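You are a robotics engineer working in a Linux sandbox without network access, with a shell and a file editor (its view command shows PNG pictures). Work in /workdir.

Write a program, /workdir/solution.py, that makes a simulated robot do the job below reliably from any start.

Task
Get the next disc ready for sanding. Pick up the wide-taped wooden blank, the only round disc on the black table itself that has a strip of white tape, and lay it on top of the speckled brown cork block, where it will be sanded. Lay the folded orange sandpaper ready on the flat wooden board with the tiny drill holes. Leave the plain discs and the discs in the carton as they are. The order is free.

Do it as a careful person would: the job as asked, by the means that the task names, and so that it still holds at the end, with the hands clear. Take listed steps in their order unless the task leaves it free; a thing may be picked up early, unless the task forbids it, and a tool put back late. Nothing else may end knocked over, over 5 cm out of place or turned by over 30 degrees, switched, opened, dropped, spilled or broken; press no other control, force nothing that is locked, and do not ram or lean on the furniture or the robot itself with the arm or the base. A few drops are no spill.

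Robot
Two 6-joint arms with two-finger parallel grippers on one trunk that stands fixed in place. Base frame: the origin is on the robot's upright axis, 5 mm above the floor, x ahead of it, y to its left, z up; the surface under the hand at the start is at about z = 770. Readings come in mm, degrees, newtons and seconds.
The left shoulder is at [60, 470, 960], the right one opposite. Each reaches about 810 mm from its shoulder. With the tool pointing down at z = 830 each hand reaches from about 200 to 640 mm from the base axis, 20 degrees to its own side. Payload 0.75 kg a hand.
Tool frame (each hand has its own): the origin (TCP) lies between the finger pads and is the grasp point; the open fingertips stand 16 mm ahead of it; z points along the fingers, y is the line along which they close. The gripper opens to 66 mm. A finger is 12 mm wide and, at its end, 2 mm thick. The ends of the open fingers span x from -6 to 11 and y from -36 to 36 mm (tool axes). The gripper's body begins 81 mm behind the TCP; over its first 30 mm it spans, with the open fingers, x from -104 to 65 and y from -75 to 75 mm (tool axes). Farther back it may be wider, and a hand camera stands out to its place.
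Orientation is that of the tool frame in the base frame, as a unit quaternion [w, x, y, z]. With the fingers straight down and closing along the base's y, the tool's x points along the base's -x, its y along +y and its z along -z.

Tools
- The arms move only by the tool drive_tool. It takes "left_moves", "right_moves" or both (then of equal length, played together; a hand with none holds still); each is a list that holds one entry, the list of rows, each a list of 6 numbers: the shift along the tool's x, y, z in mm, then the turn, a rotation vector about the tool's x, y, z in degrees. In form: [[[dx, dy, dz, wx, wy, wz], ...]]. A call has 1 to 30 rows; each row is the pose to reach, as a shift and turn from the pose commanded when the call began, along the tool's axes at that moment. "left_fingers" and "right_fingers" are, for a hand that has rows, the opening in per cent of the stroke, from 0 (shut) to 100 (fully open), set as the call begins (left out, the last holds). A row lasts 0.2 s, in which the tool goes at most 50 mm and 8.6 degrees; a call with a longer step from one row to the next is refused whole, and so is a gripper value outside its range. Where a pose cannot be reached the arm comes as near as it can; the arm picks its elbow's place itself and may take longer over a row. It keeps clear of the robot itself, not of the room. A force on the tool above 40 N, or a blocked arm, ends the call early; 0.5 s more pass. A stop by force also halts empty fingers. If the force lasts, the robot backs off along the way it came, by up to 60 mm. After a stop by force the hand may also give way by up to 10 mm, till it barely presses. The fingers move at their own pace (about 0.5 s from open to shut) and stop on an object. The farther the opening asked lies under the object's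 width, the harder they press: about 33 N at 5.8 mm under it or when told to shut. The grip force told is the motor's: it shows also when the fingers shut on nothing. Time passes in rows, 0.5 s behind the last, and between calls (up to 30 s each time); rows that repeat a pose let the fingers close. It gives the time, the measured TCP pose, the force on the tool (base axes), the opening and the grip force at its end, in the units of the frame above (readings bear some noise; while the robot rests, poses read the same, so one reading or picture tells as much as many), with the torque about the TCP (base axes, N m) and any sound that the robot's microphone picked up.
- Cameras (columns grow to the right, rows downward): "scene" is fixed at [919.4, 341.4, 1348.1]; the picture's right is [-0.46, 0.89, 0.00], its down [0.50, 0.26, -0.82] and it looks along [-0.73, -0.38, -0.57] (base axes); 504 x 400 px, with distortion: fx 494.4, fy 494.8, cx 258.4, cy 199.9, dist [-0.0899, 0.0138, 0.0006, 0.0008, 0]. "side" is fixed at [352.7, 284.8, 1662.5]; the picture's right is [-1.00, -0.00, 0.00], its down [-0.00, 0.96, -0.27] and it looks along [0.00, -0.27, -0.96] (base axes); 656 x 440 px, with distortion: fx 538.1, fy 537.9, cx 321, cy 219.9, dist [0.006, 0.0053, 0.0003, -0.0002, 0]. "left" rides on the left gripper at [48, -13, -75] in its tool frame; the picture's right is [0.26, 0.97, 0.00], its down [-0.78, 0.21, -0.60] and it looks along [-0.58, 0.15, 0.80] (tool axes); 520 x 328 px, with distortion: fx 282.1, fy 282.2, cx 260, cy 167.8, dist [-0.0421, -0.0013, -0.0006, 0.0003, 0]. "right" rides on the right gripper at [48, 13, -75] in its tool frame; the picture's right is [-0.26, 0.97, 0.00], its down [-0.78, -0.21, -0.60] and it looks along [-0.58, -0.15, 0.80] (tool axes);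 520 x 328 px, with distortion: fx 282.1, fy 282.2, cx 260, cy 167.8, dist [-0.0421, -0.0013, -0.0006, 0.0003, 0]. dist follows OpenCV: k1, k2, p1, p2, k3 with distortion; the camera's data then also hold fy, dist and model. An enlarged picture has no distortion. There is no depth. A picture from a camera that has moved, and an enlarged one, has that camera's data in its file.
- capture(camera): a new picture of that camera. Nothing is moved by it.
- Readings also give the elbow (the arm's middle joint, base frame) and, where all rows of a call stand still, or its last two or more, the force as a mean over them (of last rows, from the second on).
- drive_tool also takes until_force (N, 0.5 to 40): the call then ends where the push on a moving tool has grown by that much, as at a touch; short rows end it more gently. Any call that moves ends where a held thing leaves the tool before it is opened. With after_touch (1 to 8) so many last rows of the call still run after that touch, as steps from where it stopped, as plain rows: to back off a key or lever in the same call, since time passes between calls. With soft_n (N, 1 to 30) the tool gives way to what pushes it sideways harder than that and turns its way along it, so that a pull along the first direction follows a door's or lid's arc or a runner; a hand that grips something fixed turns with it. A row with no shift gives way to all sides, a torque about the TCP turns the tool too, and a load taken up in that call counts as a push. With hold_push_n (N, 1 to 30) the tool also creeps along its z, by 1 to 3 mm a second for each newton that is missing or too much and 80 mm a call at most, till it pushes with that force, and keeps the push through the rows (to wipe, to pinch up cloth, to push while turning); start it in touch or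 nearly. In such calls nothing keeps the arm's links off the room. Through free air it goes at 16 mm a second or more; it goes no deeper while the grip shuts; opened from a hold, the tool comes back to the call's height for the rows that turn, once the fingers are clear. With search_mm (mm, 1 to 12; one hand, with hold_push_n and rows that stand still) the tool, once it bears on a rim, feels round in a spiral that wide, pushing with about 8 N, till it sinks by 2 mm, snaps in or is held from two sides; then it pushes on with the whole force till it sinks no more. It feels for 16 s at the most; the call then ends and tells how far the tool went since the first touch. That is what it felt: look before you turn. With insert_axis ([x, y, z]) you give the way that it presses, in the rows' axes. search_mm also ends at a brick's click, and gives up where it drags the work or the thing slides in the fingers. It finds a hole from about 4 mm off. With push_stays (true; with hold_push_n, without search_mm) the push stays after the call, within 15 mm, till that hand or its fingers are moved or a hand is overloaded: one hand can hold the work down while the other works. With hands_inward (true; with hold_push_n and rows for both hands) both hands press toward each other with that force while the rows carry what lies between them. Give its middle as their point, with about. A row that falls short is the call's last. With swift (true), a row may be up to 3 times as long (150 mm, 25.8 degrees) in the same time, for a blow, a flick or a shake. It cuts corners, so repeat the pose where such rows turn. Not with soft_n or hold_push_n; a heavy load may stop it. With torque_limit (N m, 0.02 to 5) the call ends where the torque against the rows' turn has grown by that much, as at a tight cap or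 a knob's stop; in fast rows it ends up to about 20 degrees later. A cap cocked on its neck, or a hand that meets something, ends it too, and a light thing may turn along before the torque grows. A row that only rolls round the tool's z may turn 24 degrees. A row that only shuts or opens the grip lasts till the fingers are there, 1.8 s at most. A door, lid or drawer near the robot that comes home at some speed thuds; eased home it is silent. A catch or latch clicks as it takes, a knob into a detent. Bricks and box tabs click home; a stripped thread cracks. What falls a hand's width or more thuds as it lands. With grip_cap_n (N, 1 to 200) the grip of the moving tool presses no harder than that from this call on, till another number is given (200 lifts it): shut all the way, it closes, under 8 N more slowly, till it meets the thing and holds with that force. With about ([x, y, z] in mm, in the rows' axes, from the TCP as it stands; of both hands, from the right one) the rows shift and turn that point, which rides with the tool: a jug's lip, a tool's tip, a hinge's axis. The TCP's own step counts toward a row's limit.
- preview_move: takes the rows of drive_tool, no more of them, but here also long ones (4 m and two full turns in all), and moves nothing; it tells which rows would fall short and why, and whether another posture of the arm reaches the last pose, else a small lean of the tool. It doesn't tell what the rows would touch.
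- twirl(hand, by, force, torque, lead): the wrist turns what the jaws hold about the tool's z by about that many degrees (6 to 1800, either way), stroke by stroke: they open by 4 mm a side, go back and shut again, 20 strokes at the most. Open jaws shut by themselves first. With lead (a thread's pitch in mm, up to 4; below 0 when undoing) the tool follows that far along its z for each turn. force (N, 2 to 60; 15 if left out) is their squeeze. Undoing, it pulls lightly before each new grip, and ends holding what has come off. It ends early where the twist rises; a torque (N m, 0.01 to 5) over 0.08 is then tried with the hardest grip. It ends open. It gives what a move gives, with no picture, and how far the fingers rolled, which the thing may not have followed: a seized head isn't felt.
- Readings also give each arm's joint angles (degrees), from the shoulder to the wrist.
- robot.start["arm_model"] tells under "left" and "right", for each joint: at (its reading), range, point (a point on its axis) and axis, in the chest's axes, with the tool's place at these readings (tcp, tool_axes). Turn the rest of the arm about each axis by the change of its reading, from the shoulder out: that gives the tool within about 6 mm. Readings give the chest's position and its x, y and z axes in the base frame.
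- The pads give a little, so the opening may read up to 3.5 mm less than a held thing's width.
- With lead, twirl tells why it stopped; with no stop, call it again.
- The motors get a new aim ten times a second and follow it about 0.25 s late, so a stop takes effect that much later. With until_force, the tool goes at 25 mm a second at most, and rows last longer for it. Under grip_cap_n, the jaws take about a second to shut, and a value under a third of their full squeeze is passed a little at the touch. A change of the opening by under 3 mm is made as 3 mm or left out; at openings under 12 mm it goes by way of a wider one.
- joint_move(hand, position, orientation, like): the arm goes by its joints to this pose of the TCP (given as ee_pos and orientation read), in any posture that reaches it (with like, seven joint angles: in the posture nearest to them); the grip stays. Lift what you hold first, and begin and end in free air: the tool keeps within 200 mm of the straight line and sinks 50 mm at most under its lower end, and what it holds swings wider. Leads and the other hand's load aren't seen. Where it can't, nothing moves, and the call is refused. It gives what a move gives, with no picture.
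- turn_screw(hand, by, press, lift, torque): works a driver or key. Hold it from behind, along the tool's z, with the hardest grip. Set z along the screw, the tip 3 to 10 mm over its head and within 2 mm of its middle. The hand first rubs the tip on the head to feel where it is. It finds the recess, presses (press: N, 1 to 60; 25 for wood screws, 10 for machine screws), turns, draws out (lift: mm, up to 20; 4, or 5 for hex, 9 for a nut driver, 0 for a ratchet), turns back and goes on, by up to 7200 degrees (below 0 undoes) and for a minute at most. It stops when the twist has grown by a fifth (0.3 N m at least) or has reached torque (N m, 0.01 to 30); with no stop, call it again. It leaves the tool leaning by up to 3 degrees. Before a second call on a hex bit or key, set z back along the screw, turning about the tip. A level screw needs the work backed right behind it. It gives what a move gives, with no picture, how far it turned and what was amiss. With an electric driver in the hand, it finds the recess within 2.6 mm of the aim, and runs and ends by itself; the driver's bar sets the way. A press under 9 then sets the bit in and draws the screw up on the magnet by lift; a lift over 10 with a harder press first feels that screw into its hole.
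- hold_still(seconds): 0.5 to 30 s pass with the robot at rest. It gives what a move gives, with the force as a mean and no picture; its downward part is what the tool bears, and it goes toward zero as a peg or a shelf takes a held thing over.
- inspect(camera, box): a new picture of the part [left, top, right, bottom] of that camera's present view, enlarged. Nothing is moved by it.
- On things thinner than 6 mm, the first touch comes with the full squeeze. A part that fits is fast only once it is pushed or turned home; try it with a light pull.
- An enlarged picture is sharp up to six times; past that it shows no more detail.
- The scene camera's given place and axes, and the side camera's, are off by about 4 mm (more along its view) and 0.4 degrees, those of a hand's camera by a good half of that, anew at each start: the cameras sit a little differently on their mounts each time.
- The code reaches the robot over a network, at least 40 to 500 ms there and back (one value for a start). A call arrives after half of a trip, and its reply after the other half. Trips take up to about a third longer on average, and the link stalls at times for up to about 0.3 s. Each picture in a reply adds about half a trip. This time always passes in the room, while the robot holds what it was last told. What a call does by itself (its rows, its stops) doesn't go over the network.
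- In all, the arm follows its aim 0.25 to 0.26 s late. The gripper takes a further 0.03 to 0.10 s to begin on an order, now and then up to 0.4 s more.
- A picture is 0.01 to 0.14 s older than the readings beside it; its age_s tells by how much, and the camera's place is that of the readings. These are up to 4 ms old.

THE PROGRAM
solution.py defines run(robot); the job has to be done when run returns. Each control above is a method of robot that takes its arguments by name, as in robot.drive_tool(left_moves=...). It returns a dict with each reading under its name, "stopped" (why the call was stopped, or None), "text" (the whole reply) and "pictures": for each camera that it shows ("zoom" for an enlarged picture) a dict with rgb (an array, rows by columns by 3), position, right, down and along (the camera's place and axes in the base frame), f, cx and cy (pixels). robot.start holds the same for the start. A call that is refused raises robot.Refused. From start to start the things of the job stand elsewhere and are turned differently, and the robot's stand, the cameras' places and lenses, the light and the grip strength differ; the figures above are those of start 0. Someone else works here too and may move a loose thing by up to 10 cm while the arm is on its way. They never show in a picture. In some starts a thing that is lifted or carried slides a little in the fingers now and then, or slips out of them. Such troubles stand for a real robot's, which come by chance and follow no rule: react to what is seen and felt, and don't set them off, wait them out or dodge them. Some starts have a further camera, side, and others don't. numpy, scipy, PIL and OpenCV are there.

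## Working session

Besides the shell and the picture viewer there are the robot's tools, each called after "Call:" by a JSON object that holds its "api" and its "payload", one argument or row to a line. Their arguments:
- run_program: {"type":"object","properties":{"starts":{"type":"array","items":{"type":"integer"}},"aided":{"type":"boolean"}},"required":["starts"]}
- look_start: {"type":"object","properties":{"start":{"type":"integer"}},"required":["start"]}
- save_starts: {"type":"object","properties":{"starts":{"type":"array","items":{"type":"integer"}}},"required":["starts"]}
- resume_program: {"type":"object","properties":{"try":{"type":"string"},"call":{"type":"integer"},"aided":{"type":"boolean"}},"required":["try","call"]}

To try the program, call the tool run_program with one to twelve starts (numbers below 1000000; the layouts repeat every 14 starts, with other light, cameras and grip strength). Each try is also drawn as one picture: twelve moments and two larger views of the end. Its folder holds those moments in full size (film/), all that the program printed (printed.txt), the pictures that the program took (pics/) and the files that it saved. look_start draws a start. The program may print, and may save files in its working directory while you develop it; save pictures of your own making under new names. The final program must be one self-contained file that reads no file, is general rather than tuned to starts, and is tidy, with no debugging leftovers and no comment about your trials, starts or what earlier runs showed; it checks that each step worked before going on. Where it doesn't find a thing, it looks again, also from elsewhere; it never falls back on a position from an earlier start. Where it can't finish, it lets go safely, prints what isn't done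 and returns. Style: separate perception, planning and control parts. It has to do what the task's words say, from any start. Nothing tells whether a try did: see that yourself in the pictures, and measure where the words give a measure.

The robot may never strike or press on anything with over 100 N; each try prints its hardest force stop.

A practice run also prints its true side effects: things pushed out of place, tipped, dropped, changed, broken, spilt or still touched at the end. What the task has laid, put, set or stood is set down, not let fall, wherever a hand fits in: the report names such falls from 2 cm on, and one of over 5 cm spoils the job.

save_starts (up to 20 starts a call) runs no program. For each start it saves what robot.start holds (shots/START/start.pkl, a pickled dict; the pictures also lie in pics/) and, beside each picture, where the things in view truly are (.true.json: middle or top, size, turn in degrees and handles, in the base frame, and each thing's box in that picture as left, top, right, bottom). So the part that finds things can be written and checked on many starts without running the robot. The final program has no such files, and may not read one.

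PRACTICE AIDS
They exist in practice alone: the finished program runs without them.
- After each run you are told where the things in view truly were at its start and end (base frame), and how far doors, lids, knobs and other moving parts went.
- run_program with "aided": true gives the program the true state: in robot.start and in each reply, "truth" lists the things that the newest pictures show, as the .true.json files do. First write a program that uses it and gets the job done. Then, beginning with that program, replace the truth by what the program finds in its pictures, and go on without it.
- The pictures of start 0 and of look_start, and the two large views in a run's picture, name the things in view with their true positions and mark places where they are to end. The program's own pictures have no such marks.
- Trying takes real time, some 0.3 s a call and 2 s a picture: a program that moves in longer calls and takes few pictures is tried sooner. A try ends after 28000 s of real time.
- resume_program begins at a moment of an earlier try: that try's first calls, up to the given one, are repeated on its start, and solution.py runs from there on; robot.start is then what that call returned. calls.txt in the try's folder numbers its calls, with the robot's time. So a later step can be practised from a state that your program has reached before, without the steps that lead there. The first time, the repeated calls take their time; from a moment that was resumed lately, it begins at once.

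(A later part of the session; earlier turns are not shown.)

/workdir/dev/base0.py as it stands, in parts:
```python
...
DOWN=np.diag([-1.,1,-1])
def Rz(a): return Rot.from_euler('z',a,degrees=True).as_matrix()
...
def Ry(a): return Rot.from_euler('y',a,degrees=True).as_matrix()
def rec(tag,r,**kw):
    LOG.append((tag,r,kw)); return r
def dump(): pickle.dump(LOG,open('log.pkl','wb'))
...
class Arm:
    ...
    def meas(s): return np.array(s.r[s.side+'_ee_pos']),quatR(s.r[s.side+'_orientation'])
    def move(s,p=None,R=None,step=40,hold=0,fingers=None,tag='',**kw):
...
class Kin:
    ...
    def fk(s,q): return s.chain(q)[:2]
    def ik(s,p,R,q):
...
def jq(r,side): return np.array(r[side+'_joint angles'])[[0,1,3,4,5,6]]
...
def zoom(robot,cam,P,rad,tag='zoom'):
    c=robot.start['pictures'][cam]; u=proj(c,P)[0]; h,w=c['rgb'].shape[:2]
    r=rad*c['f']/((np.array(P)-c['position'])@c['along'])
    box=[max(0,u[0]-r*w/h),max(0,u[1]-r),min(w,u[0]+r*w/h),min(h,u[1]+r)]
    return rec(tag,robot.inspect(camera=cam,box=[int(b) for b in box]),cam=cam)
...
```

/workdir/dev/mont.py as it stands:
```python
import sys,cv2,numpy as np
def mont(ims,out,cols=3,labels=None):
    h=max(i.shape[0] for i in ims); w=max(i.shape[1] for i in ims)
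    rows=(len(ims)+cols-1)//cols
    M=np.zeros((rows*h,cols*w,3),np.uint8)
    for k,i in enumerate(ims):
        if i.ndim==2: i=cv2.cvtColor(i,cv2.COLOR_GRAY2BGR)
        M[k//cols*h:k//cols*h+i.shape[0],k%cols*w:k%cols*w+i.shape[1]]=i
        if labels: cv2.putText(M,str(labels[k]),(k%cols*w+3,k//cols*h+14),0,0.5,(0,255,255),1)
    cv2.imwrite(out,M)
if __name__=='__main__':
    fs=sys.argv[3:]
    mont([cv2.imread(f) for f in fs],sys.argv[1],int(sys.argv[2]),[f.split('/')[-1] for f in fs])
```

```bash
cd /workdir; cut -c1-330 runs/003_start0/printed.txt | head -32; python3 dev/mont.py dev/m.png 4 $(ls runs/003_start0/pics/*.png | grep -v /000_ | sed -n '3,14p;17,20p')
```

```text
park right t 1.8 cmd [ 300. -330. 1050.] err [ 4.   4.3 -0.6] rerr [0.34 0.34 0.  ] F [10.7, 7.2, 3.2] M [0.15, -0.42, -0.03] w 65.9 0.0 stop None []
pre left t 4.5 cmd [499.7 -22.1 904.1] err [ 0.1  2.1 -1.5] rerr [ 0.5   0.41 -0.03] F [-13.8, 14.2, 1.8] M [0.26, 0.28, -0.11] w 40.0 0.1 stop None []
    {'name': 'folded sandpaper', 'centre': [540.0, -79.0, 780.0], 'corners': [[576.0, -96.0, 774.0], [567.0, -48.0, 770.0], [504.0, -59.0, 770.0], [513.0, -107.0, 774.0]], 'top_z': 801.0, 'own_corners': [[504.0, -59.0, 770.0], [506.0, -67.0, 801.0], [569.0, -56.0, 801.0], [567.0, -48.0, 770.0]], 'lies_open': 0.53}
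pre2 left t 7.6 cmd [509.  -36.3 832.7] err [0.1 2.4 0.6] rerr [0.39 0.57 0.15] F [-14.2, 14.2, 6.6] M [0.18, 0.38, -0.09] w 40.0 0.0 stop None []
    {'name': 'folded sandpaper', 'centre': [540.0, -79.0, 780.0], 'corners': [[576.0, -96.0, 774.0], [567.0, -48.0, 770.0], [504.0, -59.0, 770.0], [513.0, -107.0, 774.0]], 'top_z': 801.0, 'own_corners': [[504.0, -59.0, 770.0], [506.0, -67.0, 801.0], [569.0, -56.0, 801.0], [567.0, -48.0, 770.0]], 'lies_open': 0.53}
pre3 left t 9.6 cmd [520.7 -51.7 814.5] err [1.7 1.5 1.9] rerr [0.12 0.14 0.14] F [-17.7, 16.7, 4.5] M [-0.26, -0.25, 0.12] w 40.0 0.1 stop None []
    {'name': 'folded sandpaper', 'centre': [540.0, -79.0, 780.0], 'corners': [[576.0, -96.0, 774.0], [567.0, -48.0, 770.0], [504.0, -59.0, 770.0], [513.0, -107.0, 774.0]], 'top_z': 801.0, 'own_corners': [[504.0, -59.0, 770.0], [506.0, -67.0, 801.0], [569.0, -56.0, 801.0], [567.0, -48.0, 770.0]], 'lies_open': 0.53}
in left t 11.7 cmd [530.9 -65.9 797.2] err [1.4 1.6 1.1] rerr [0.23 0.16 0.16] F [-19.9, 19.8, 5.4] M [-0.28, -0.24, 0.11] w 40.0 0.1 stop None []
    {'name': 'folded sandpaper', 'centre': [540.0, -79.0, 780.0], 'corners': [[576.0, -96.0, 774.0], [567.0, -48.0, 770.0], [504.0, -59.0, 770.0], [513.0, -107.0, 774.0]], 'top_z': 801.0, 'own_corners': [[504.0, -59.0, 770.0], [506.0, -67.0, 801.0], [569.0, -56.0, 801.0], [567.0, -48.0, 770.0]], 'lies_open': 0.53}
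close left t 13.9 cmd [530.9 -65.9 797.2] err [1.2 1.5 1. ] rerr [0.25 0.06 0.2 ] F [-15.2, 15.8, 7.2] M [0.18, 0.25, -0.04] w 1.3 33.2 stop None []
    {'name': 'folded sandpaper', 'centre': [540.0, -78.0, 779.0], 'corners': [[575.0, -95.0, 775.0], [567.0, -48.0, 770.0], [504.0, -59.0, 770.0], [513.0, -106.0, 774.0]], 'top_z': 800.0, 'own_corners': [[504.0, -59.0, 770.0], [505.0, -65.0, 799.0], [567.0, -52.0, 797.0], [567.0, -48.0, 770.0]], 'lies_open': 0.53}
lift left t 16.4 cmd [531.4 -65.9 843.1] err [ -2.2   4.5 -30.2] rerr [1.83 1.57 0.3 ] F [4.9, -4.5, -8.9] M [-0.3, -0.26, 0.08] w 1.3 33.0 stop None []
lift+ left t 17.6 cmd [534.8 -68.9 874.2] err [ -2.    2.8 -31.8] rerr [1.98 1.73 0.01] F [-4.4, 4.2, -7.7] M [-0.33, -0.23, 0.03] w 1.3 33.4 stop None []
    {'name': 'folded sandpaper', 'centre': [538.0, -74.0, 817.0], 'corners': [[572.0, -88.0, 806.0], [563.0, -40.0, 806.0], [500.0, -53.0, 810.0], [510.0, -101.0, 810.0]], 'top_z': 846.0, 'own_corners': [[500.0, -53.0, 810.0], [506.0, -68.0, 846.0], [568.0, -56.0, 842.0], [563.0, -40.0, 806.0]], 'lies_open': 0.54}
carry left t 21.9 cmd [400.6 -84.2 875.9] err [  2.    3.7 -20. ] rerr [1.89 0.68 0.29] F [9.9, -18.6, -7.8] M [0.35, 0.16, 0.23] w 1.3 32.9 stop None []
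carry+ left t 23.1 cmd [396.7 -85.2 864.1] err [ 3.3  1.6 -7.3] rerr [0.92 0.27 0.39] F [5.7, -12.8, -2.7] M [0.37, 0.12, 0.24] w 1.3 33.2 stop None []
carry+ left t 24.4 cmd [395.3 -83.  851.3] err [4.1 0.3 3. ] rerr [ 0.16 -0.29  0.33] F [2.2, -6.8, 2.1] M [0.31, 0.03, 0.25] w 1.3 33.3 stop None []
carry+ left t 25.6 cmd [394.5 -81.7 841.1] err [ 3.8 -0.4  7.3] rerr [-0.33 -0.47  0.43] F [0.7, -3.3, 4.6] M [0.31, 0.05, 0.33] w 1.3 32.9 stop None []
    {'name': 'folded sandpaper', 'centre': [406.0, -91.0, 823.0], 'corners': [[441.0, -105.0, 813.0], [431.0, -57.0, 812.0], [368.0, -70.0, 814.0], [378.0, -118.0, 815.0]], 'top_z': 850.0, 'own_corners': [[368.0, -70.0, 814.0], [372.0, -85.0, 850.0], [435.0, -71.0, 848.0], [431.0, -57.0, 812.0]], 'lies_open': 0.54}
low left t 27.7 cmd [394.8 -81.  819.8] err [ 3.3 -0.5  7.3] rerr [-0.31 -0.52  0.33] F [-0.1, -1.8, 3.2] M [0.25, -0.05, 0.34] w 1.3 33.3 stop None []
    {'name': 'folded sandpaper', 'centre': [406.0, -90.0, 802.0], 'corners': [[441.0, -104.0, 792.0], [431.0, -56.0, 791.0], [368.0, -70.0, 793.0], [379.0, -118.0, 794.0]], 'top_z': 829.0, 'own_corners': [[368.0, -70.0, 793.0], [372.0, -84.0, 829.0], [435.0, -70.0, 827.0], [431.0, -56.0, 791.0]], 'lies_open': 0.54}
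low left t 29.4 cmd [395.3 -80.9 811.8] err [ 2.4 -0.4  5.4] rerr [-0.33 -0.41  0.29] F [-1.3, 1.0, 4.2] M [0.2, -0.13, 0.37] w 1.3 33.1 stop None []
    {'name': 'folded sandpaper', 'centre': [407.0, -94.0, 797.0], 'corners': [[442.0, -110.0, 792.0], [433.0, -63.0, 788.0], [370.0, -75.0, 788.0], [380.0, -123.0, 792.0]], 'top_z': 818.0, 'own_corners': [[370.0, -75.0, 788.0], [372.0, -82.0, 818.0], [434.0, -69.0, 815.0], [433.0, -63.0, 788.0]], 'lies_open': 0.53}
open left t 32.0 cmd [395.3 -80.9 811.8] err [2.6 0.2 4.9] rerr [-0.08 -0.41  0.45] F [1.4, 1.5, 0.5] M [-0.2, 0.18, -0.23] w 26.2 0.1 stop None []
    {'name': 'folded sandpaper', 'centre': [407.0, -95.0, 798.0], 'corners': [[442.0, -111.0, 792.0], [433.0, -63.0, 788.0], [370.0, -75.0, 788.0], [379.0, -123.0, 792.0]], 'top_z': 819.0, 'own_corners': [[370.0, -75.0, 788.0], [372.0, -84.0, 819.0], [435.0, -71.0, 819.0], [433.0, -63.0, 788.0]], 'lies_open': 0.53}
out left t 34.7 cmd [372.5 -51.4 846.3] err [  2.2   2.9 -16.1] rerr [1.24 0.37 0.15] F [8.3, -12.2, -11.3] M [-0.04, 0.04, 0.09] w 26.2 0.0 stop None []
out+ left t 36.0 cmd [372.9 -54.1 867.3] err [ -1.3   6.1 -21.8] rerr [1.87 1.01 0.14] F [2.0, 1.1, -5.9] M [-0.25, 0.09, -0.25] w 26.2 0.0 stop None []
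out+ left t 37.2 cmd [376.3 -57.3 873. ] err [ -3.2   4.1 -21. ] rerr [ 1.96  1.   -0.23] F [1.1, 2.6, -5.7] M [-0.25, 0.06, -0.27] w 26.2 0.1 stop None []
out+ left t 38.4 cmd [378.3 -55.3 872.2] err [ -2.9   3.6 -20.1] rerr [1.89 0.96 0.04] F [1.9, -3.2, -4.3] M [0.09, 0.03, 0.15] w 26.2 0.0 stop None []
    {'name': 'folded sandpaper', 'centre': [399.0, -82.0, 798.0], 'corners': [[434.0, -98.0, 792.0], [425.0, -50.0, 788.0], [362.0, -63.0, 788.0], [371.0, -110.0, 792.0]], 'top_z': 819.0, 'own_corners': [[362.0, -63.0, 788.0], [364.0, -71.0, 819.0], [427.0, -59.0, 819.0], [425.0, -50.0, 788.0]], 'lies_open': 0.53}
up left t 40.1 cmd [378.3 -55.3 972.2] err [ -1.6   1.3 -22.9] rerr [ 1.94  0.88 -0.16] F [-2.1, 2.0, -8.5] M [-0.25, -0.13, -0.12] w 26.2 0.2 stop None []
```

View /workdir/dev/m.png

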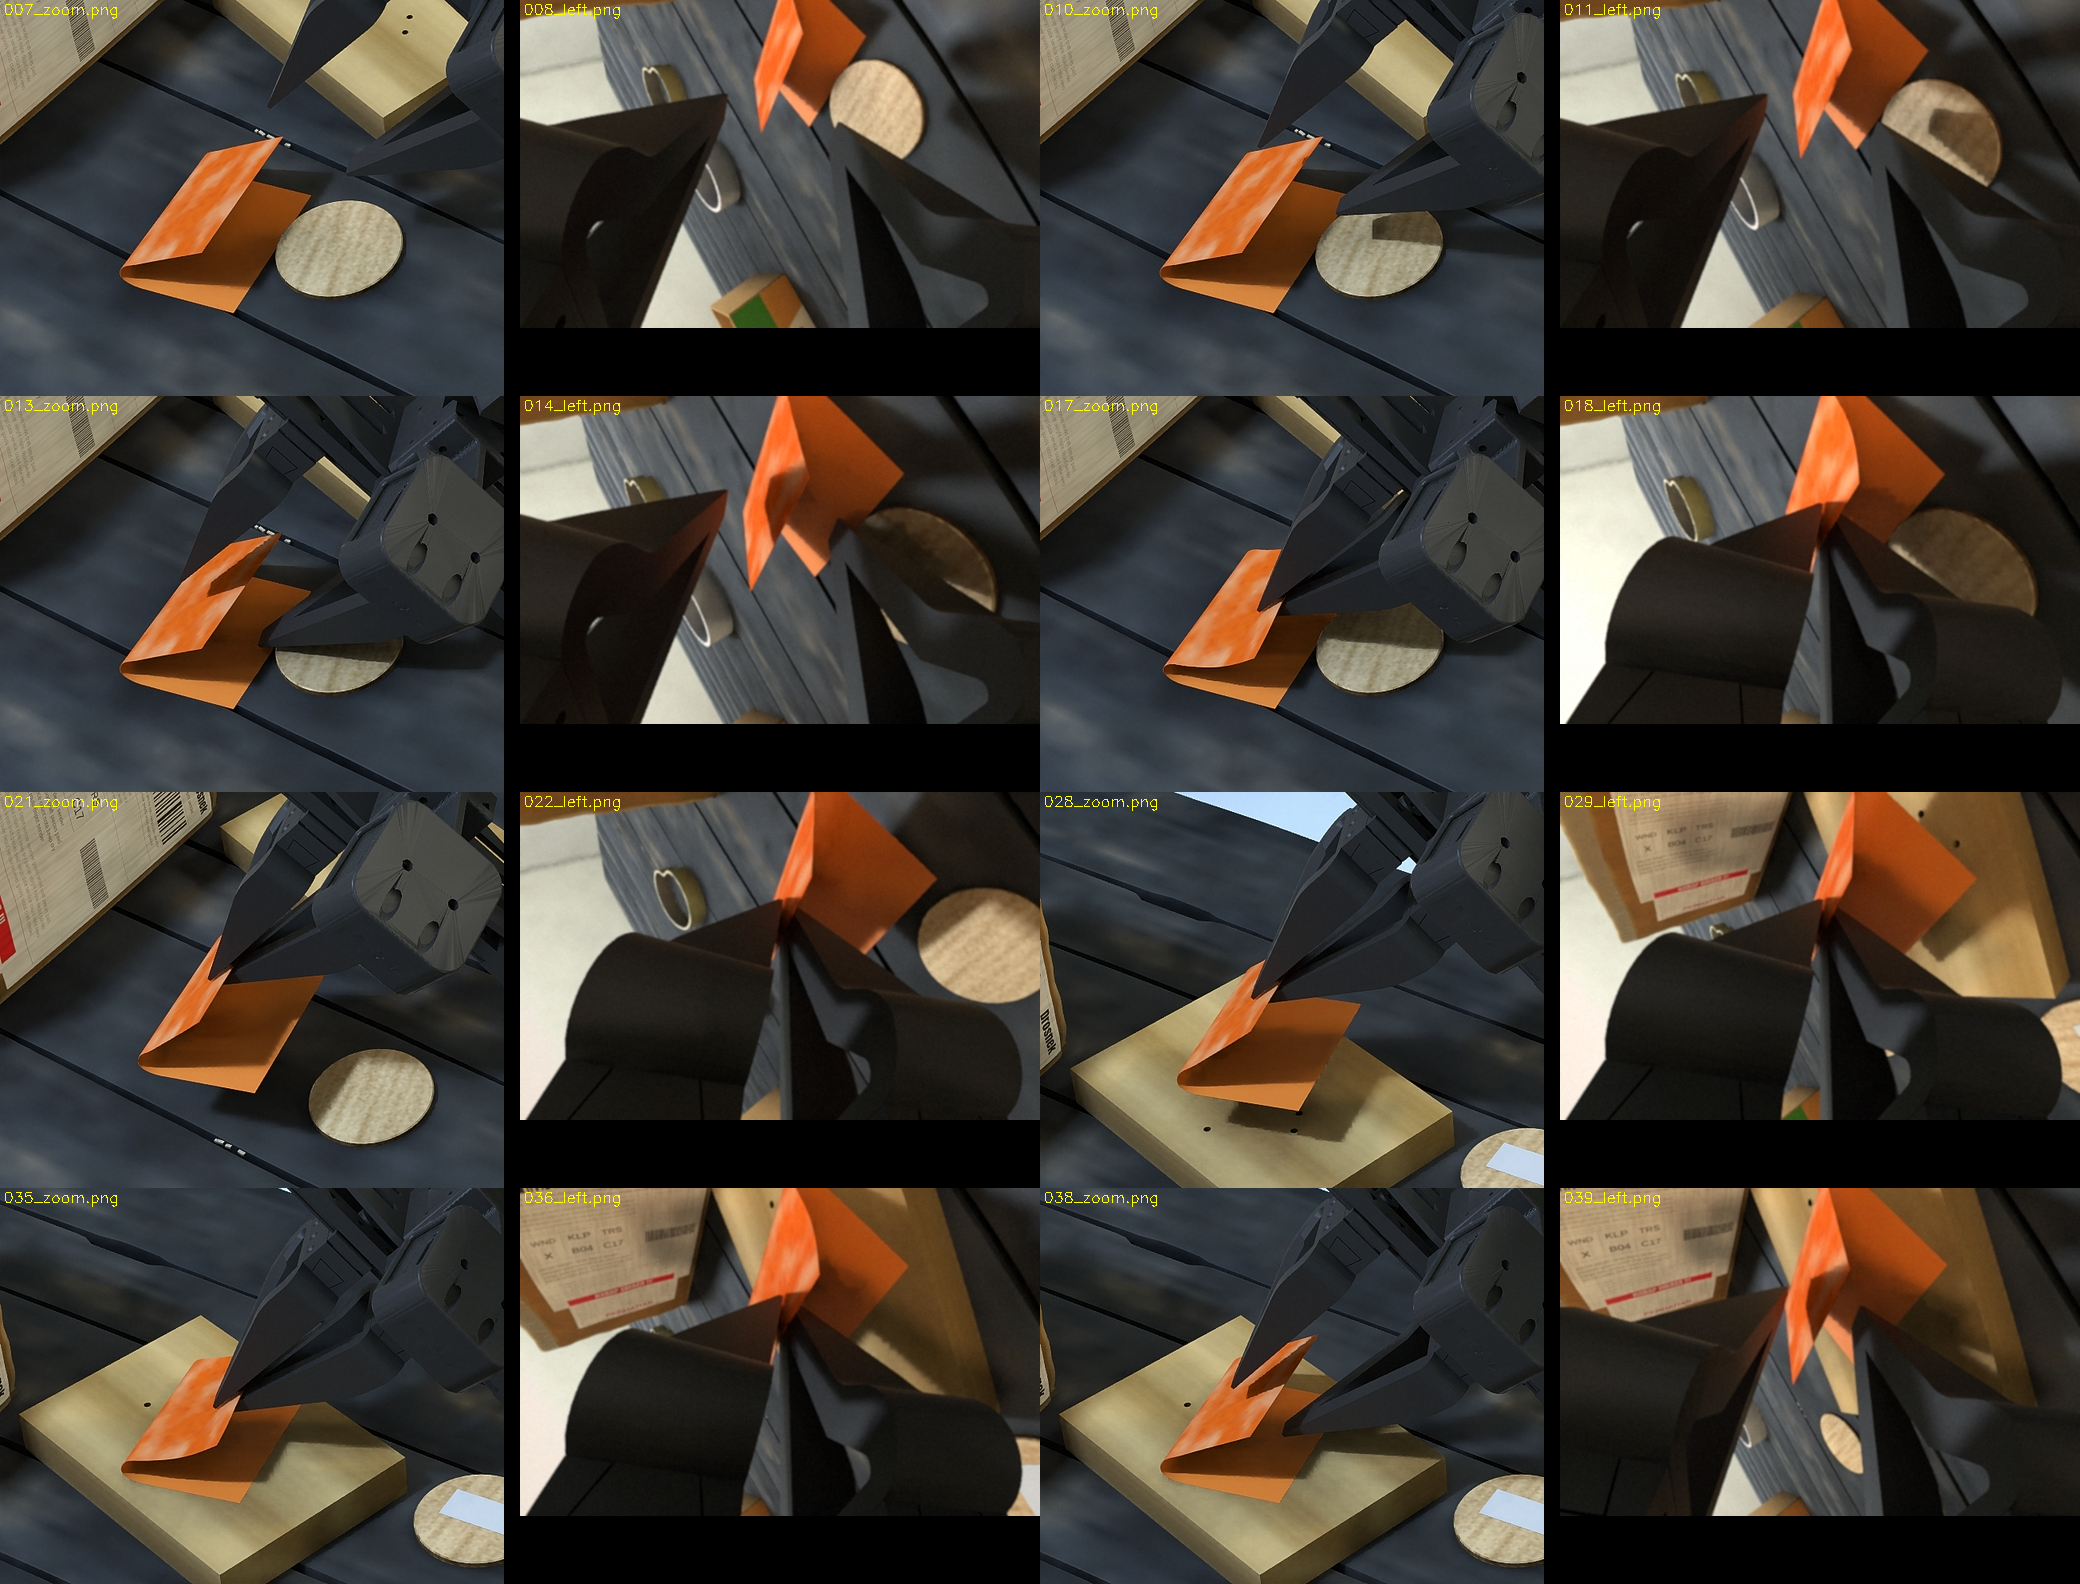

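```bash
cd /workdir; cp dev/base0.py solution.py; cat >> solution.py <<'E'
def run(robot):
    r=robot.start; rec('start',r)
    rng=np.random.default_rng(int(abs(r['left_ee_pos'][0]*10)))
    arms={s:Arm(robot,s) for s in('left','right')}; K={s:Kin(r,s) for s in arms}
    park={'left':[300,330,1060],'right':[300,-330,1060]}
    for s in arms: arms[s].move(park[s],DOWN,tag='park',hold=2)
    r=rec('full',robot.capture(camera='scene'),cam='scene')
    T={}
    for n in['wide-taped wooden blank','folded sandpaper','sanding block','scrap backing board']:
        t=[t for t in r['truth']+robot.start['truth'] if t['name']==n][0]; T[n]=np.array(t.get('centre',t.get('top')))
        zoom(robot,'scene',T[n],150,'z150 '+n)
        zoom(robot,'scene',T[n],75,'z75 '+n)
    d=T['wide-taped wooden blank']; sp=T['folded sandpaper']
    for s,A in arms.items():
        sh=np.array([60,470 if s=='left' else -470,960.]); done=0; tries=0
        while done<12 and tries<500:
            tries+=1
            tgt=d if done<7 else sp
            az=np.degrees(np.arctan2(tgt[1]-sh[1],tgt[0]-sh[0]))
            tilt=rng.uniform(0,15) if done<7 else rng.uniform(35,55)
            R=Rz(az+rng.uniform(-25,25))@Ry(-tilt)@DOWN@Rz(rng.uniform(-100,100))
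            p=tgt-R[:,2]*(rng.uniform(75,130) if done<7 else rng.uniform(100,150))+rng.uniform(-15,15,3)*[1,1,0]+R[:,0]*20
            p[2]=max(p[2],d[2]+80+(50 if s=='right' and done>=7 else 0))
            q=K[s].ik(p,R,jq(A.r,s))
            if q is None or q[2]<35: continue
            if done==0: A.move(p+[0,0,100]-(p-sh)*[.15,.15,0],R,tag='via',hold=2)
            A.move(p,R,tag='pose',hold=3,step=25); done+=1
            if any('out of reach' in k for k in A.r) or A.r['stopped']: print('BAD',A.r['text']); A.p,A.R=A.meas()
            rec('hand',robot.capture(camera=s),cam=s,arm=A.r)
            for k in range(2):
                q2=q+rng.uniform(-5,5,6)*[.5,.7,1,1,1,1]; p2,R2=K[s].fk(q2)
                if p2[2]>p[2]-25: A.move(p2,R2,tag='wiggle',hold=3,step=15)
        A.move(A.p+[0,0,100]-(A.p-sh)*[.15,.15,0],tag='via',hold=2)
        A.move(park[s],DOWN,tag='park',hold=2)
    dump()
E
```

```text
(no output)
```

Call:
{"api": "run_program", "payload": {
  "starts": [0,1,2,4,6,9,11,12],
  "aided": true
}}

```text
start 0: the program ran to its end; ended at 166 s after 101 calls; force stops 0; side effects: none; picture: runs/004_start0/film.png
truly, at the start (base frame, mm): wide-taped wooden blank middle [384.0, 13.0, 771.0], turned -92.0 degrees; sanding block middle [403.0, 264.0, 785.0], turned -33.0 degrees; folded sandpaper middle [540.0, -79.0, 780.0], its own corners [[504.0, -59.0, 770.0], [506.0, -67.0, 801.0], [569.0, -56.0, 801.0], [567.0, -48.0, 770.0]], 53% lying open; scrap backing board top [406.0, -96.0, 788.0], turned 73.0 degrees; scrap backing board middle [406.0, -96.0, 779.0], turned 73.0 degrees; white tape strip middle [468.0, -251.0, 851.0], turned -24.0 degrees; narrow-taped wooden blank middle [471.0, -259.0, 847.0], turned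 -90.0 degrees; wooden key fob middle [435.0, -273.0, 835.0], turned -75.0 degrees; white tape strip middle [381.0, 15.0, 773.0], turned -88.0 degrees; wooden blank middle [477.0, -270.0, 841.0], turned -52.0 degrees; wooden blank middle [486.0, -264.0, 842.0], turned -19.0 degrees; wooden blank middle [517.0, -238.0, 845.0], turned 118.0 degrees; wooden blank middle [498.0, -251.0, 830.0], turned -33.0 degrees; shrink-wrapped fob pack middle [429.0, -273.0, 802.0], turned -90.0 degrees; wooden blank middle [498.0, -266.0, 841.0], turned 46.0 degrees; wooden blank middle [509.0, -258.0, 843.0], turned -15.0 degrees
truly, at the end (base frame, mm): wide-taped wooden blank middle [384.0, 13.0, 771.0], turned -92.0 degrees; sanding block middle [403.0, 264.0, 785.0], turned -33.0 degrees; folded sandpaper middle [540.0, -79.0, 780.0], its own corners [[504.0, -59.0, 770.0], [506.0, -67.0, 801.0], [569.0, -56.0, 801.0], [567.0, -48.0, 770.0]], 53% lying open; scrap backing board top [406.0, -96.0, 788.0], turned 73.0 degrees; white tape strip middle [483.0, -301.0, 845.0], turned -27.0 degrees; narrow-taped wooden blank middle [486.0, -309.0, 842.0], turned -92.0 degrees; wooden key fob middle [454.0, -318.0, 835.0], turned -73.0 degrees; wooden blank middle [499.0, -313.0, 840.0], turned -50.0 degrees; wooden blank middle [508.0, -307.0, 841.0], turned -18.0 degrees; wooden blank middle [520.0, -308.0, 840.0], turned 47.0 degrees; wooden blank middle [531.0, -299.0, 843.0], turned -14.0 degrees; wooden blank middle [539.0, -279.0, 845.0], turned 120.0 degrees; wooden blank middle [531.0, -305.0, 835.0], turned 87.0 degrees; wooden blank middle [521.0, -293.0, 830.0], turned -32.0 degrees; wooden blank middle [544.0, -289.0, 837.0], turned 27.0 degrees; wooden blank middle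 [488.0, -264.0, 822.0], turned 5.0 degrees
46]
right_wrist_force: [13.1, 8.3, -7.0]
right_moment: [-0.02, 0.42, 0.24]
right_grip_width: 65.9
right_finger_force: 0.1
right_joint angles: [38.9, 17.3, 0.0, 111.9, 43.7, 3.4, -14.1]
right_elbow: [174.0, -378.2, 1229.1]
right hand out of reach, approached as far as the arm can: row 5 (row 5: the arm can't take that pose from this posture; short by 8.0 mm and 6.0 degrees)
right joints allow a turn about the tool's z of: [190.0, -190.0]
chest position: [-0.2, -0.0, 959.9]
chest axes: [[1.0, 0.0, 0.0], [0.0, 1.0, 0.0], [0.0, 0.0, 1.0]]
wiggle right t 140.0 cmd [ 423.7 -113.9  890.1] err [ 39.3 -15.9  15.7] rerr [-10.63 -12.33  34.15] F [11.9, 7.8, -6.2] M [-0.06, 0.43, 0.17] w 65.9 0.1 stop None []
wiggle right t 141.7 cmd [ 421.9 -122.2  910.3] err [ 39.  -14.2  17. ] rerr [-10.61 -12.48  34.35] F [9.8, 8.5, -6.7] M [0.04, -0.05, -0.05] w 65.9 0.1 stop None []
pose right t 146.7 cmd [ 475.8 -126.   901. ] err [32.5 14.4 42.4] rerr [-10.27 -13.77  33.54] F [-12.3, -10.2, -0.9] M [0.12, -0.22, 0.05] w 65.9 0.1 stop None []
wiggle right t 148.6 cmd [ 458.2 -112.7  902.5] err [30.9  1.8 19.4] rerr [-11.27 -12.33  33.52] F [13.9, 12.0, -2.5] M [-0.37, 0.28, 0.06] w 65.9 0.0 stop None []
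wiggle right t 150.2 cmd [ 456.6 -129.5  894.7] err [39.6  3.2 25.1] rerr [-11.05 -12.61  33.95] F [-3.0, -3.3, -6.2] M [0.35, -0.2, 0.08] w 65.9 0.0 stop None []
pose right t 152.9 cmd [ 461. -131.  901.] err [38.5 10.  24.9] rerr [-11.27 -12.1   33.94] F [13.5, 8.9, -7.9] M [0.05, 0.29, 0.38] w 65.9 0.0 stop None []
wiggle right t 154.7 cmd [ 442.4 -115.   908.9] err [33.8 -6.4 18.7] rerr [-11.13 -12.59  33.64] F [10.9, 8.2, -8.2] M [-0.07, -0.24, -0.33] w 65.9 0.0 stop None []
wiggle right t 156.6 cmd [ 472.  -114.9  914.5] err [22.2 11.3 39.1] rerr [-10.41 -13.95  33.48] F [-9.8, -5.7, 3.9] M [-0.13, -0.3, -0.28] w 65.9 0.1 stop None []
pose right t 159.7 cmd [ 478.9 -131.   901. ] err [34.1 17.5 44. ] rerr [-10.67 -14.12  33.86] F [-15.9, -7.9, -2.1] M [0.06, -0.43, -0.1] w 65.9 0.0 stop None []
wiggle right t 161.5 cmd [ 477.1 -116.2  899.1] err [29.4 11.8 39.7] rerr [-10.65 -13.78  33.21] F [-13.4, -9.8, -1.0] M [0.05, -0.23, -0.14] w 65.9 0.1 stop None []
via right t 163.4 cmd [ 414.5 -169.3  999.1] err [42.2  0.1 26.8] rerr [-10.67 -12.69  33.67] F [13.9, 7.8, -1.2] M [0.21, -0.36, -0.17] w 65.9 0.0 stop None []
park right t 165.7 cmd [ 300. -330. 1060.] err [133.5 -27.6  39.1] rerr [-10.15 -12.25  33.84] F [1.8, 1.8, -7.7] M [0.23, -0.37, 0.12] w 65.9 0.0 stop None []

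start 1: the program ran to its end; ended at 185 s after 100 calls; force stops 1, the hardest at 40 N; side effects: none; picture: runs/004_start1/film.png
truly, at the start (base frame, mm): wide-taped wooden blank middle [409.0, 27.0, 767.0], turned -96.0 degrees; sanding block middle [306.0, 34.0, 781.0], turned -25.0 degrees; folded sandpaper middle [559.0, -75.0, 776.0], its own corners [[524.0, -52.0, 766.0], [525.0, -61.0, 797.0], [589.0, -54.0, 797.0], [588.0, -45.0, 766.0]], 53% lying open; scrap backing board top [311.0, -84.0, 784.0], turned -9.0 degrees; white tape strip middle [475.0, -241.0, 847.0], turned -28.0 degrees; narrow-taped wooden blank middle [478.0, -249.0, 843.0], turned -93.0 degrees; wooden key fob middle [441.0, -261.0, 830.0], turned -79.0 degrees; wooden blank middle [483.0, -261.0, 837.0], turned -56.0 degrees; wooden blank middle [492.0, -256.0, 838.0], turned -23.0 degrees; wooden blank middle [505.0, -258.0, 837.0], turned 42.0 degrees; wooden blank middle [516.0, -251.0, 839.0], turned -19.0 degrees; wooden blank middle [479.0, -211.0, 820.0], turned 3.0 degrees; wooden blank middle [526.0, -231.0, 841.0], turned 114.0 degrees; wooden blank middle [506.0, -243.0, 826.0], turned -37.0 degrees; wooden blank middle [467.0, -210.0, 811.0], turned 90.0 degrees; wooden blank middle [515.0, -256.0, 830.0], turned 81.0 degrees
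truly, at the end (base frame, mm): wide-taped wooden blank middle [409.0, 27.0, 767.0], turned -96.0 degrees; sanding block middle [306.0, 34.0, 781.0], turned -25.0 degrees; folded sandpaper middle [559.0, -75.0, 776.0], its own corners [[524.0, -52.0, 766.0], [525.0, -61.0, 797.0], [589.0, -54.0, 797.0], [588.0, -45.0, 766.0]], 53% lying open; scrap backing board top [311.0, -84.0, 784.0], turned -9.0 degrees; wooden key fob middle [400.0, -287.0, 830.0], turned -81.0 degrees; white tape strip middle [432.0, -277.0, 841.0], turned -35.0 degrees; narrow-taped wooden blank middle [434.0, -285.0, 837.0], turned -101.0 degrees; wooden blank middle [445.0, -286.0, 836.0], turned -57.0 degrees; wooden blank middle [454.0, -281.0, 837.0], turned -25.0 degrees; wooden blank middle [466.0, -284.0, 836.0], turned 40.0 degrees; shrink-wrapped fob pack middle [397.0, -285.0, 798.0], turned -94.0 degrees; wooden blank middle [478.0, -276.0, 838.0], turned -21.0 degrees; wooden blank middle [438.0, -288.0, 807.0], turned 114.0 degrees; wooden blank middle [478.0, -281.0, 830.0], turned 81.0 degrees; wooden blank middle [439.0, -236.0, 819.0], turned 0.0 degrees; wooden blank middle [488.0, -256.0, 841.0], turned 114.0 degrees
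 [3.2 0.4 0.6] rerr [ 0.18 -0.03 -0.29] F [6.1, 6.8, -0.2] M [0.19, 0.25, 0.07] w 66.0 0.2 stop None []
wiggle right t 146.4 cmd [ 459.8 -113.1  915.6] err [ -3.2  -2.7 -17. ] rerr [-2.    1.1   0.63] F [-0.3, -1.9, -8.7] M [0.02, 0.05, 0.3] w 66.0 0.1 stop None []
pose right t 150.2 cmd [ 479.6 -103.8  897. ] err [-1.6 -1.4  2.6] rerr [-0.09 -0.09  0.23] F [-11.1, -12.4, 1.1] M [0.18, -0.08, 0.22] w 66.0 0.2 stop None []
wiggle right t 152.6 cmd [ 485.3 -125.3  914.5] err [ -0.    2.4 -13.6] rerr [-0.99  0.84  0.52] F [12.3, 12.6, -6.2] M [0.2, -0.13, 0.28] w 66.0 0.1 stop None []
wiggle right t 154.5 cmd [ 495.4 -116.2  889. ] err [-1.4 -2.4  2.1] rerr [-0.11 -0.17  0.14] F [-12.6, -12.0, 3.0] M [-0.35, -0.05, -0.19] w 66.0 0.0 stop None []
pose right t 158.8 cmd [ 489.5 -170.5  897. ] err [10.1  5.1 24.5] rerr [ 0.9  -4.09  0.74] F [17.9, 8.5, 14.1] M [-0.8, -0.01, 0.52] w 64.6 0.0 stop None []
wiggle right t 161.3 cmd [ 460.1 -166.5  874.6] err [26.9  0.8 51.1] rerr [ 1.37 -9.41  0.96] F [-4.2, -1.9, 1.8] M [-0.39, 0.15, -0.05] w 64.7 0.1 stop stopped in row 5 (right hand): the force on the tool passed its limit at 40 N (the readings are from after the stop); the commanded pose is now the measured one []
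pose right t 166.6 cmd [ 538.7 -131.5  897. ] err [20.8 -2.9 64. ] rerr [ 1.09 -9.02  0.58] F [-14.9, -10.4, -1.1] M [-0.01, 0.24, 0.03] w 63.1 0.1 stop None []
wiggle right t 169.0 cmd [ 525.8 -140.8  889.5] err [26.6 -0.3 52.8] rerr [ 0.72 -8.63  0.75] F [14.5, 7.6, 0.0] M [-0.01, 0.2, -0.02] w 63.1 0.0 stop None []
wiggle right t 171.3 cmd [ 533.1 -111.8  931.6] err [16.5 -3.6 40.1] rerr [-0.06 -7.4   0.79] F [-1.5, -0.3, -9.7] M [0.06, -0.32, -0.05] w 63.1 0.0 stop None []
pose right t 175.2 cmd [ 471.9 -129.8  897. ] err [25.1 -0.2 39.1] rerr [ 0.28 -8.63  0.68] F [9.7, 6.8, -5.9] M [0.11, 0.13, 0.32] w 63.1 0.1 stop None []
wiggle right t 177.7 cmd [ 495.  -147.8  896.8] err [20.9 -1.4 51.6] rerr [ 0.76 -9.17  1.01] F [-8.7, -8.8, -0.6] M [0.12, 0.13, 0.27] w 63.1 0.1 stop None []
wiggle right t 179.8 cmd [ 471.4 -141.6  875.3] err [28.1  1.  49.2] rerr [ 0.83 -9.42  0.71] F [7.6, 8.6, -0.3] M [-0.07, -0.09, -0.31] w 63.1 0.1 stop None []
via right t 181.9 cmd [ 409.7 -190.8  975.3] err [13.8 -0.7 35.4] rerr [ 0.65 -9.09  0.75] F [11.8, 10.9, -2.4] M [0.11, -0.09, 0.23] w 63.1 0.1 stop None []
park right t 185.0 cmd [ 300. -330. 1060.] err [ 0.3 -4.8 10.3] rerr [ 0.69 -8.72  1.03] F [1.2, 1.6, -10.1] M [0.04, -0.36, 0.04] w 63.1 0.0 stop None []

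start 2: the program ran to its end; ended at 146 s after 99 calls; force stops 0; side effects: blank was pushed out of place; blank was pushed out of place; blank was pushed out of place; carton was pushed out of place; blank was pushed out of place; picture: runs/004_start2/film.png
truly, at the start (base frame, mm): wide-taped wooden blank middle [367.0, -37.0, 777.0], turned -90.0 degrees; sanding block middle [281.0, 70.0, 791.0], turned 124.0 degrees; folded sandpaper middle [526.0, -124.0, 786.0], its own corners [[490.0, -105.0, 776.0], [491.0, -113.0, 807.0], [554.0, -100.0, 807.0], [552.0, -92.0, 776.0]], 53% lying open; scrap backing board top [403.0, -142.0, 794.0], turned 103.0 degrees; white tape strip middle [459.0, -298.0, 856.0], turned -22.0 degrees; narrow-taped wooden blank middle [463.0, -305.0, 853.0], turned -88.0 degrees; wooden key fob middle [428.0, -321.0, 840.0], turned -73.0 degrees; wooden blank middle [469.0, -317.0, 847.0], turned -50.0 degrees; wooden blank middle [478.0, -311.0, 848.0], turned -17.0 degrees; wooden blank middle [460.0, -267.0, 830.0], turned 9.0 degrees; wooden blank middle [509.0, -283.0, 851.0], turned 120.0 degrees; wooden blank middle [491.0, -312.0, 846.0], turned 48.0 degrees; wooden blank middle [448.0, -268.0, 821.0], turned 96.0 degrees; wooden blank middle [501.0, -303.0, 848.0], turned -13.0 degrees; wooden blank middle [490.0, -297.0, 836.0], turned -31.0 degrees; wooden blank middle [500.0, -309.0, 840.0], turned 87.0 degrees
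truly, at the end (base frame, mm): wide-taped wooden blank middle [367.0, -37.0, 777.0], turned -90.0 degrees; sanding block middle [281.0, 70.0, 791.0], turned 124.0 degrees; folded sandpaper middle [526.0, -124.0, 786.0], its own corners [[490.0, -105.0, 776.0], [491.0, -113.0, 807.0], [554.0, -100.0, 807.0], [552.0, -92.0, 776.0]], 53% lying open; scrap backing board top [403.0, -142.0, 794.0], turned 103.0 degrees; wooden key fob middle [446.0, -386.0, 840.0], turned -54.0 degrees; cordless drill middle [364.0, 413.0, 815.0], turned -90.0 degrees; drill battery middle [271.0, 444.0, 811.0], turned -90.0 degrees; white tape strip middle [472.0, -361.0, 845.0], turned -16.0 degrees; narrow-taped wooden blank middle [477.0, -369.0, 843.0], turned -83.0 degrees; drill trigger middle [394.0, 441.0, 812.0], slid to -0.0 (shut 0.0, open 8.0); wooden blank middle [445.0, -332.0, 801.0], turned 102.0 degrees; shrink-wrapped fob pack middle [455.0, -379.0, 808.0], turned -79.0 degrees; wooden blank middle [447.0, -332.0, 794.0], turned 97.0 degrees; wooden blank middle [498.0, -366.0, 831.0], turned -29.0 degrees; wooden blank middle [494.0, -370.0, 826.0], turned -47.0 degrees; wooden blank middle [510.0, -367.0, 838.0], turned 60.0 degrees
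truly, parts that move: drill direction switch slides from -3 (shut) to 3 (open) mm: 3 at the start, 3 to 3 on the way, 3 at the end; drill trigger slides from 0 (shut) to 8 (open) mm: -0 at the start, -0 to -0 on the way, -0 at the end
rr [ 0.6 -2.2  1.4] rerr [-0.27 -0.29  0.03] F [-11.7, -20.9, -1.6] M [0.36, -0.16, 0.02] w 66.0 0.1 stop None []
wiggle right t 116.9 cmd [318.6   5.5 897.7] err [ -0.2  -5.  -21.6] rerr [-2.13  0.67  0.05] F [0.6, 0.1, -7.8] M [0.21, -0.21, 0.03] w 66.0 0.0 stop None []
pose right t 119.1 cmd [324.2 -33.6 877.3] err [  1.7  -1.  -13.5] rerr [-1.84  0.44 -0.3 ] F [12.5, 19.8, -2.3] M [-0.3, 0.29, -0.11] w 66.0 0.0 stop None []
pose right t 122.4 cmd [ 461.5 -221.6  907. ] err [-0.9  3.5 -4.1] rerr [-0.19  0.28  0.61] F [7.3, 6.7, -2.7] M [-0.37, -0.16, -0.32] w 65.8 0.1 stop None []
wiggle right t 124.3 cmd [ 496.3 -232.2  932.7] err [-5.3  0.4 -9.8] rerr [-0.64  1.19  0.71] F [-4.1, -0.6, -5.7] M [0.13, 0.06, 0.39] w 66.0 0.1 stop None []
pose right t 126.0 cmd [ 471.2 -188.   907. ] err [-2.1 -2.9  3.5] rerr [ 0.18  0.01 -0.12] F [-13.2, -8.4, 0.9] M [0.04, -0.04, -0.04] w 66.0 0.1 stop None []
wiggle right t 127.5 cmd [ 466.3 -185.9  901.6] err [-0.  -0.9  4.2] rerr [ 0.19 -0.4  -0.19] F [-10.5, -7.0, 0.6] M [0.13, -0.33, -0.13] w 66.0 0.0 stop None []
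pose right t 129.2 cmd [ 450.4 -161.3  907. ] err [-0.9 -2.3  1.7] rerr [ 0.   -0.05  0.  ] F [-9.8, -9.9, -1.7] M [0.21, -0.14, 0.19] w 66.0 0.1 stop None []
pose right t 131.8 cmd [ 490.3 -188.4  907. ] err [-2.2  0.3  2.5] rerr [ 0.22 -0.14 -0.1 ] F [-14.9, -5.3, 0.8] M [-0.08, -0.33, -0.24] w 66.0 0.0 stop None []
wiggle right t 133.6 cmd [ 504.1 -175.2  925.8] err [-3.9 -1.6 -0.9] rerr [0.04 0.52 0.25] F [-10.3, -7.4, -0.3] M [0.1, 0.31, 0.27] w 66.0 0.1 stop None []
wiggle right t 135.1 cmd [ 502.4 -191.7  916.2] err [-0.4  2.9  1.6] rerr [ 0.46 -0.05  0.44] F [8.4, 4.5, 2.7] M [-0.09, 0.01, 0.1] w 66.0 0.1 stop None []
pose right t 138.9 cmd [ 454.4 -198.1  907. ] err [ 1.5  0.1 -7.6] rerr [-0.41  0.62  0.32] F [15.1, 7.5, -5.7] M [-0.01, -0.02, 0.03] w 66.0 0.1 stop None []
wiggle right t 140.6 cmd [ 459.8 -205.4  891.2] err [-2.8  0.4  2.6] rerr [ 0.09 -0.26  0.09] F [-15.1, -6.1, 0.7] M [0.05, -0.28, -0.21] w 66.0 0.0 stop None []
wiggle right t 142.4 cmd [ 477.2 -214.9  918.9] err [-0.9  1.9 -9.4] rerr [-0.34  0.94  0.15] F [15.6, 7.9, -3.0] M [-0.06, 0.31, 0.26] w 66.0 0.1 stop None []
via right t 144.2 cmd [ 414.6 -253.1 1018.9] err [ 2.2  1.8 -6.2] rerr [-0.13  0.29  0.28] F [13.3, 7.8, -1.2] M [0.21, -0.28, -0.15] w 66.0 0.1 stop None []
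park right t 146.3 cmd [ 300. -330. 1060.] err [-2.  -0.4 -6.8] rerr [-0.23  0.92  0.23] F [1.6, 0.2, -9.6] M [0.28, -0.31, 0.03] w 66.0 0.1 stop None []

start 4: the program ran to its end; ended at 165 s after 105 calls; force stops 1, the hardest at 40 N; side effects: blank was pushed out of place; blank was pushed out of place; blank was pushed out of place; fob was pushed out of place; blank was pushed out of place; blank was pushed out of place; picture: runs/004_start4/film.png
truly, at the start (base frame, mm): wide-taped wooden blank middle [407.0, 86.0, 777.0], turned -84.0 degrees; sanding block middle [361.0, 173.0, 790.0], turned -119.0 degrees; folded sandpaper middle [575.0, 17.0, 785.0], its own corners [[536.0, 32.0, 775.0], [539.0, 24.0, 806.0], [600.0, 44.0, 806.0], [597.0, 52.0, 775.0]], 53% lying open; scrap backing board top [374.0, -1.0, 793.0], turned 16.0 degrees; wooden key fob middle [498.0, -190.0, 840.0], turned -67.0 degrees; white tape strip middle [527.0, -163.0, 856.0], turned -16.0 degrees; scrap backing board middle [374.0, -1.0, 784.0], turned 16.0 degrees; narrow-taped wooden blank middle [531.0, -170.0, 852.0], turned -82.0 degrees; wooden blank middle [512.0, -134.0, 820.0], turned 102.0 degrees; wooden blank middle [524.0, -133.0, 829.0], turned 15.0 degrees; shrink-wrapped fob pack middle [491.0, -190.0, 807.0], turned -82.0 degrees; wooden blank middle [539.0, -181.0, 846.0], turned -44.0 degrees; wooden blank middle [547.0, -174.0, 847.0], turned -11.0 degrees; wooden blank middle [532.0, -184.0, 817.0], turned 126.0 degrees; wooden blank middle [559.0, -174.0, 846.0], turned 54.0 degrees; wooden blank middle [557.0, -159.0, 835.0], turned -25.0 degrees
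truly, at the end (base frame, mm): wide-taped wooden blank middle [407.0, 86.0, 777.0], turned -84.0 degrees; sanding block middle [361.0, 173.0, 790.0], turned -119.0 degrees; folded sandpaper middle [575.0, 17.0, 785.0], its own corners [[536.0, 32.0, 775.0], [539.0, 24.0, 806.0], [600.0, 44.0, 806.0], [597.0, 52.0, 775.0]], 53% lying open; scrap backing board top [374.0, -1.0, 793.0], turned 16.0 degrees; shrink-wrapped fob pack middle [432.0, -235.0, 807.0], turned -84.0 degrees; narrow-taped wooden blank middle [426.0, -190.0, 816.0], turned -132.0 degrees; white tape strip middle [429.0, -181.0, 817.0], turned -85.0 degrees; wooden blank middle [457.0, -187.0, 829.0], turned 23.0 degrees; wooden blank middle [456.0, -186.0, 825.0], turned 52.0 degrees; wooden blank middle [469.0, -194.0, 830.0], turned 91.0 degrees; cordless drill middle [358.0, 534.0, 814.0], turned -84.0 degrees; wooden blank middle [427.0, -186.0, 804.0], turned -30.0 degrees; wooden key fob middle [416.0, -165.0, 812.0], turned 6.0 degrees; wooden blank middle [473.0, -195.0, 828.0], turned -9.0 degrees; wooden blank middle [470.0, -228.0, 809.0], turned 118.0 degrees; wooden blank middle [510.0, -222.0, 836.0], turned 49.0 degrees
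truly, parts that move: drill direction switch slides from -3 (shut) to 3 (open) mm: 3 at the start, 3 to 3 on the way, 3 at the end; drill trigger slides from 0 (shut) to 8 (open) mm: -0 at the start, -0 to -0 on the way, -0 at the end; drill speed slider slides from 0 (shut) to 10 (open) mm: 0 at the start, 0 to 0 on the way, 0 at the end
9.6 -4.6 14.5] rerr [ 1.36  0.66 -5.18] F [-17.5, -21.6, -1.3] M [0.14, -0.13, -0.05] w 66.0 0.0 stop None []
pose right t 134.9 cmd [484.9 -21.7 907. ] err [ 10.4 -11.9 -11.8] rerr [ 0.3   1.82 -5.17] F [13.3, 17.3, -5.8] M [0.35, -0.09, 0.18] w 66.0 0.0 stop None []
wiggle right t 137.1 cmd [513.7 -43.3 953.4] err [  6.3 -16.7 -18.7] rerr [-0.14  2.79 -5.37] F [-0.6, -1.6, -8.6] M [0.36, -0.08, 0.14] w 66.0 0.0 stop None []
pose right t 140.1 cmd [512.5 -42.  907. ] err [  7.9 -14.1  -0.8] rerr [ 1.08  1.58 -5.68] F [5.5, 7.1, -0.8] M [-0.01, -0.08, 0.04] w 66.0 0.1 stop None []
wiggle right t 141.9 cmd [508.  -44.9 892. ] err [ 11.7 -15.1  11.9] rerr [ 2.43  0.72 -5.77] F [0.3, -1.1, 3.3] M [0.29, -0.09, 0.02] w 66.0 0.2 stop None []
wiggle right t 143.8 cmd [526.6 -59.  919.1] err [  5.5 -15.4 -13.2] rerr [ 0.11  2.29 -5.1 ] F [14.0, 12.8, -3.2] M [-0.21, 0.22, -0.06] w 65.8 0.0 stop None []
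pose right t 146.2 cmd [539.1 -69.7 907. ] err [  3.3 -15.4   9.5] rerr [ 2.11  1.1  -5.59] F [-19.0, -10.0, -0.1] M [0.14, -0.24, -0.25] w 66.0 0.1 stop None []
wiggle right t 148.0 cmd [526.2 -69.3 884.1] err [ 14.7 -15.7  28.9] rerr [ 3.13 -1.19 -5.8 ] F [6.5, 1.9, 12.4] M [-0.34, 0.27, 0.09] w 65.3 0.2 stop None []
pose right t 151.9 cmd [461.2  -1.5 907. ] err [ 14.4 -13.8  11.4] rerr [ 1.63  0.75 -5.2 ] F [-10.4, -18.6, 0.4] M [0.22, -0.16, 0.35] w 66.0 0.0 stop None []
wiggle right t 153.5 cmd [459.1  -5.9 907.6] err [ 15.9 -10.8   9.3] rerr [ 1.98  0.7  -5.97] F [4.9, 7.7, 2.2] M [0.16, -0.02, 0.1] w 66.0 0.1 stop None []
wiggle right t 155.3 cmd [454.5  30.2 919.6] err [ 18.5 -13.3  13.4] rerr [ 1.77  0.64 -5.75] F [-3.0, -6.3, 2.9] M [-0.23, 0.15, -0.33] w 66.0 0.0 stop None []
pose right t 157.3 cmd [477.5 -13.3 907. ] err [ 10.8 -12.5 -11.4] rerr [ 0.02  1.85 -5.29] F [12.4, 19.3, -5.8] M [-0.26, 0.11, -0.28] w 66.0 0.1 stop None []
wiggle right t 159.1 cmd [479.3 -18.6 886. ] err [ 11.1 -14.    9.1] rerr [ 1.88  0.9  -5.51] F [-11.4, -16.4, 1.1] M [0.3, -0.11, 0.23] w 66.0 0.2 stop None []
wiggle right t 160.5 cmd [486.5 -22.6 884.9] err [ 11.3 -11.8  10.5] rerr [ 1.64  0.7  -5.58] F [-0.1, 2.0, 3.2] M [-0.3, 0.0, -0.21] w 66.0 0.1 stop None []
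via right t 162.3 cmd [422.5 -89.7 984.9] err [ 9.2 -8.2 -4.8] rerr [ 0.77  1.55 -5.71] F [12.7, 14.1, -3.7] M [0.25, -0.15, 0.24] w 66.0 0.1 stop None []
park right t 165.0 cmd [ 300. -330. 1060.] err [-14.6   1.7  -4.3] rerr [ 1.38  1.72 -5.5 ] F [3.4, 4.3, -6.1] M [0.24, -0.32, -0.05] w 66.0 0.0 stop None []

start 6: the program ran to its end; ended at 159 s after 100 calls; force stops 0; side effects: blank was pushed out of place; blank was pushed out of place; picture: runs/004_start6/film.png
truly, at the start (base frame, mm): wide-taped wooden blank middle [437.0, -64.0, 783.0], turned -85.0 degrees; sanding block middle [452.0, 195.0, 797.0], turned -29.0 degrees; folded sandpaper middle [604.0, -137.0, 792.0], its own corners [[565.0, -121.0, 782.0], [568.0, -129.0, 813.0], [629.0, -110.0, 813.0], [627.0, -102.0, 782.0]], 53% lying open; scrap backing board top [353.0, -110.0, 800.0], turned -76.0 degrees; scrap backing board middle [353.0, -110.0, 791.0], turned -76.0 degrees; white tape strip middle [552.0, -315.0, 863.0], turned -17.0 degrees; wooden blank middle [538.0, -287.0, 827.0], turned 101.0 degrees; wooden key fob middle [522.0, -342.0, 847.0], turned -68.0 degrees; wooden blank middle [550.0, -285.0, 836.0], turned 14.0 degrees; narrow-taped wooden blank middle [556.0, -323.0, 859.0], turned -83.0 degrees; white tape strip middle [434.0, -62.0, 785.0], turned -81.0 degrees; shrink-wrapped fob pack middle [516.0, -342.0, 814.0], turned -83.0 degrees; wooden blank middle [564.0, -334.0, 853.0], turned -45.0 degrees; wooden blank middle [572.0, -327.0, 854.0], turned -12.0 degrees; wooden blank middle [583.0, -312.0, 842.0], turned -26.0 degrees; wooden blank middle [600.0, -296.0, 857.0], turned 125.0 degrees
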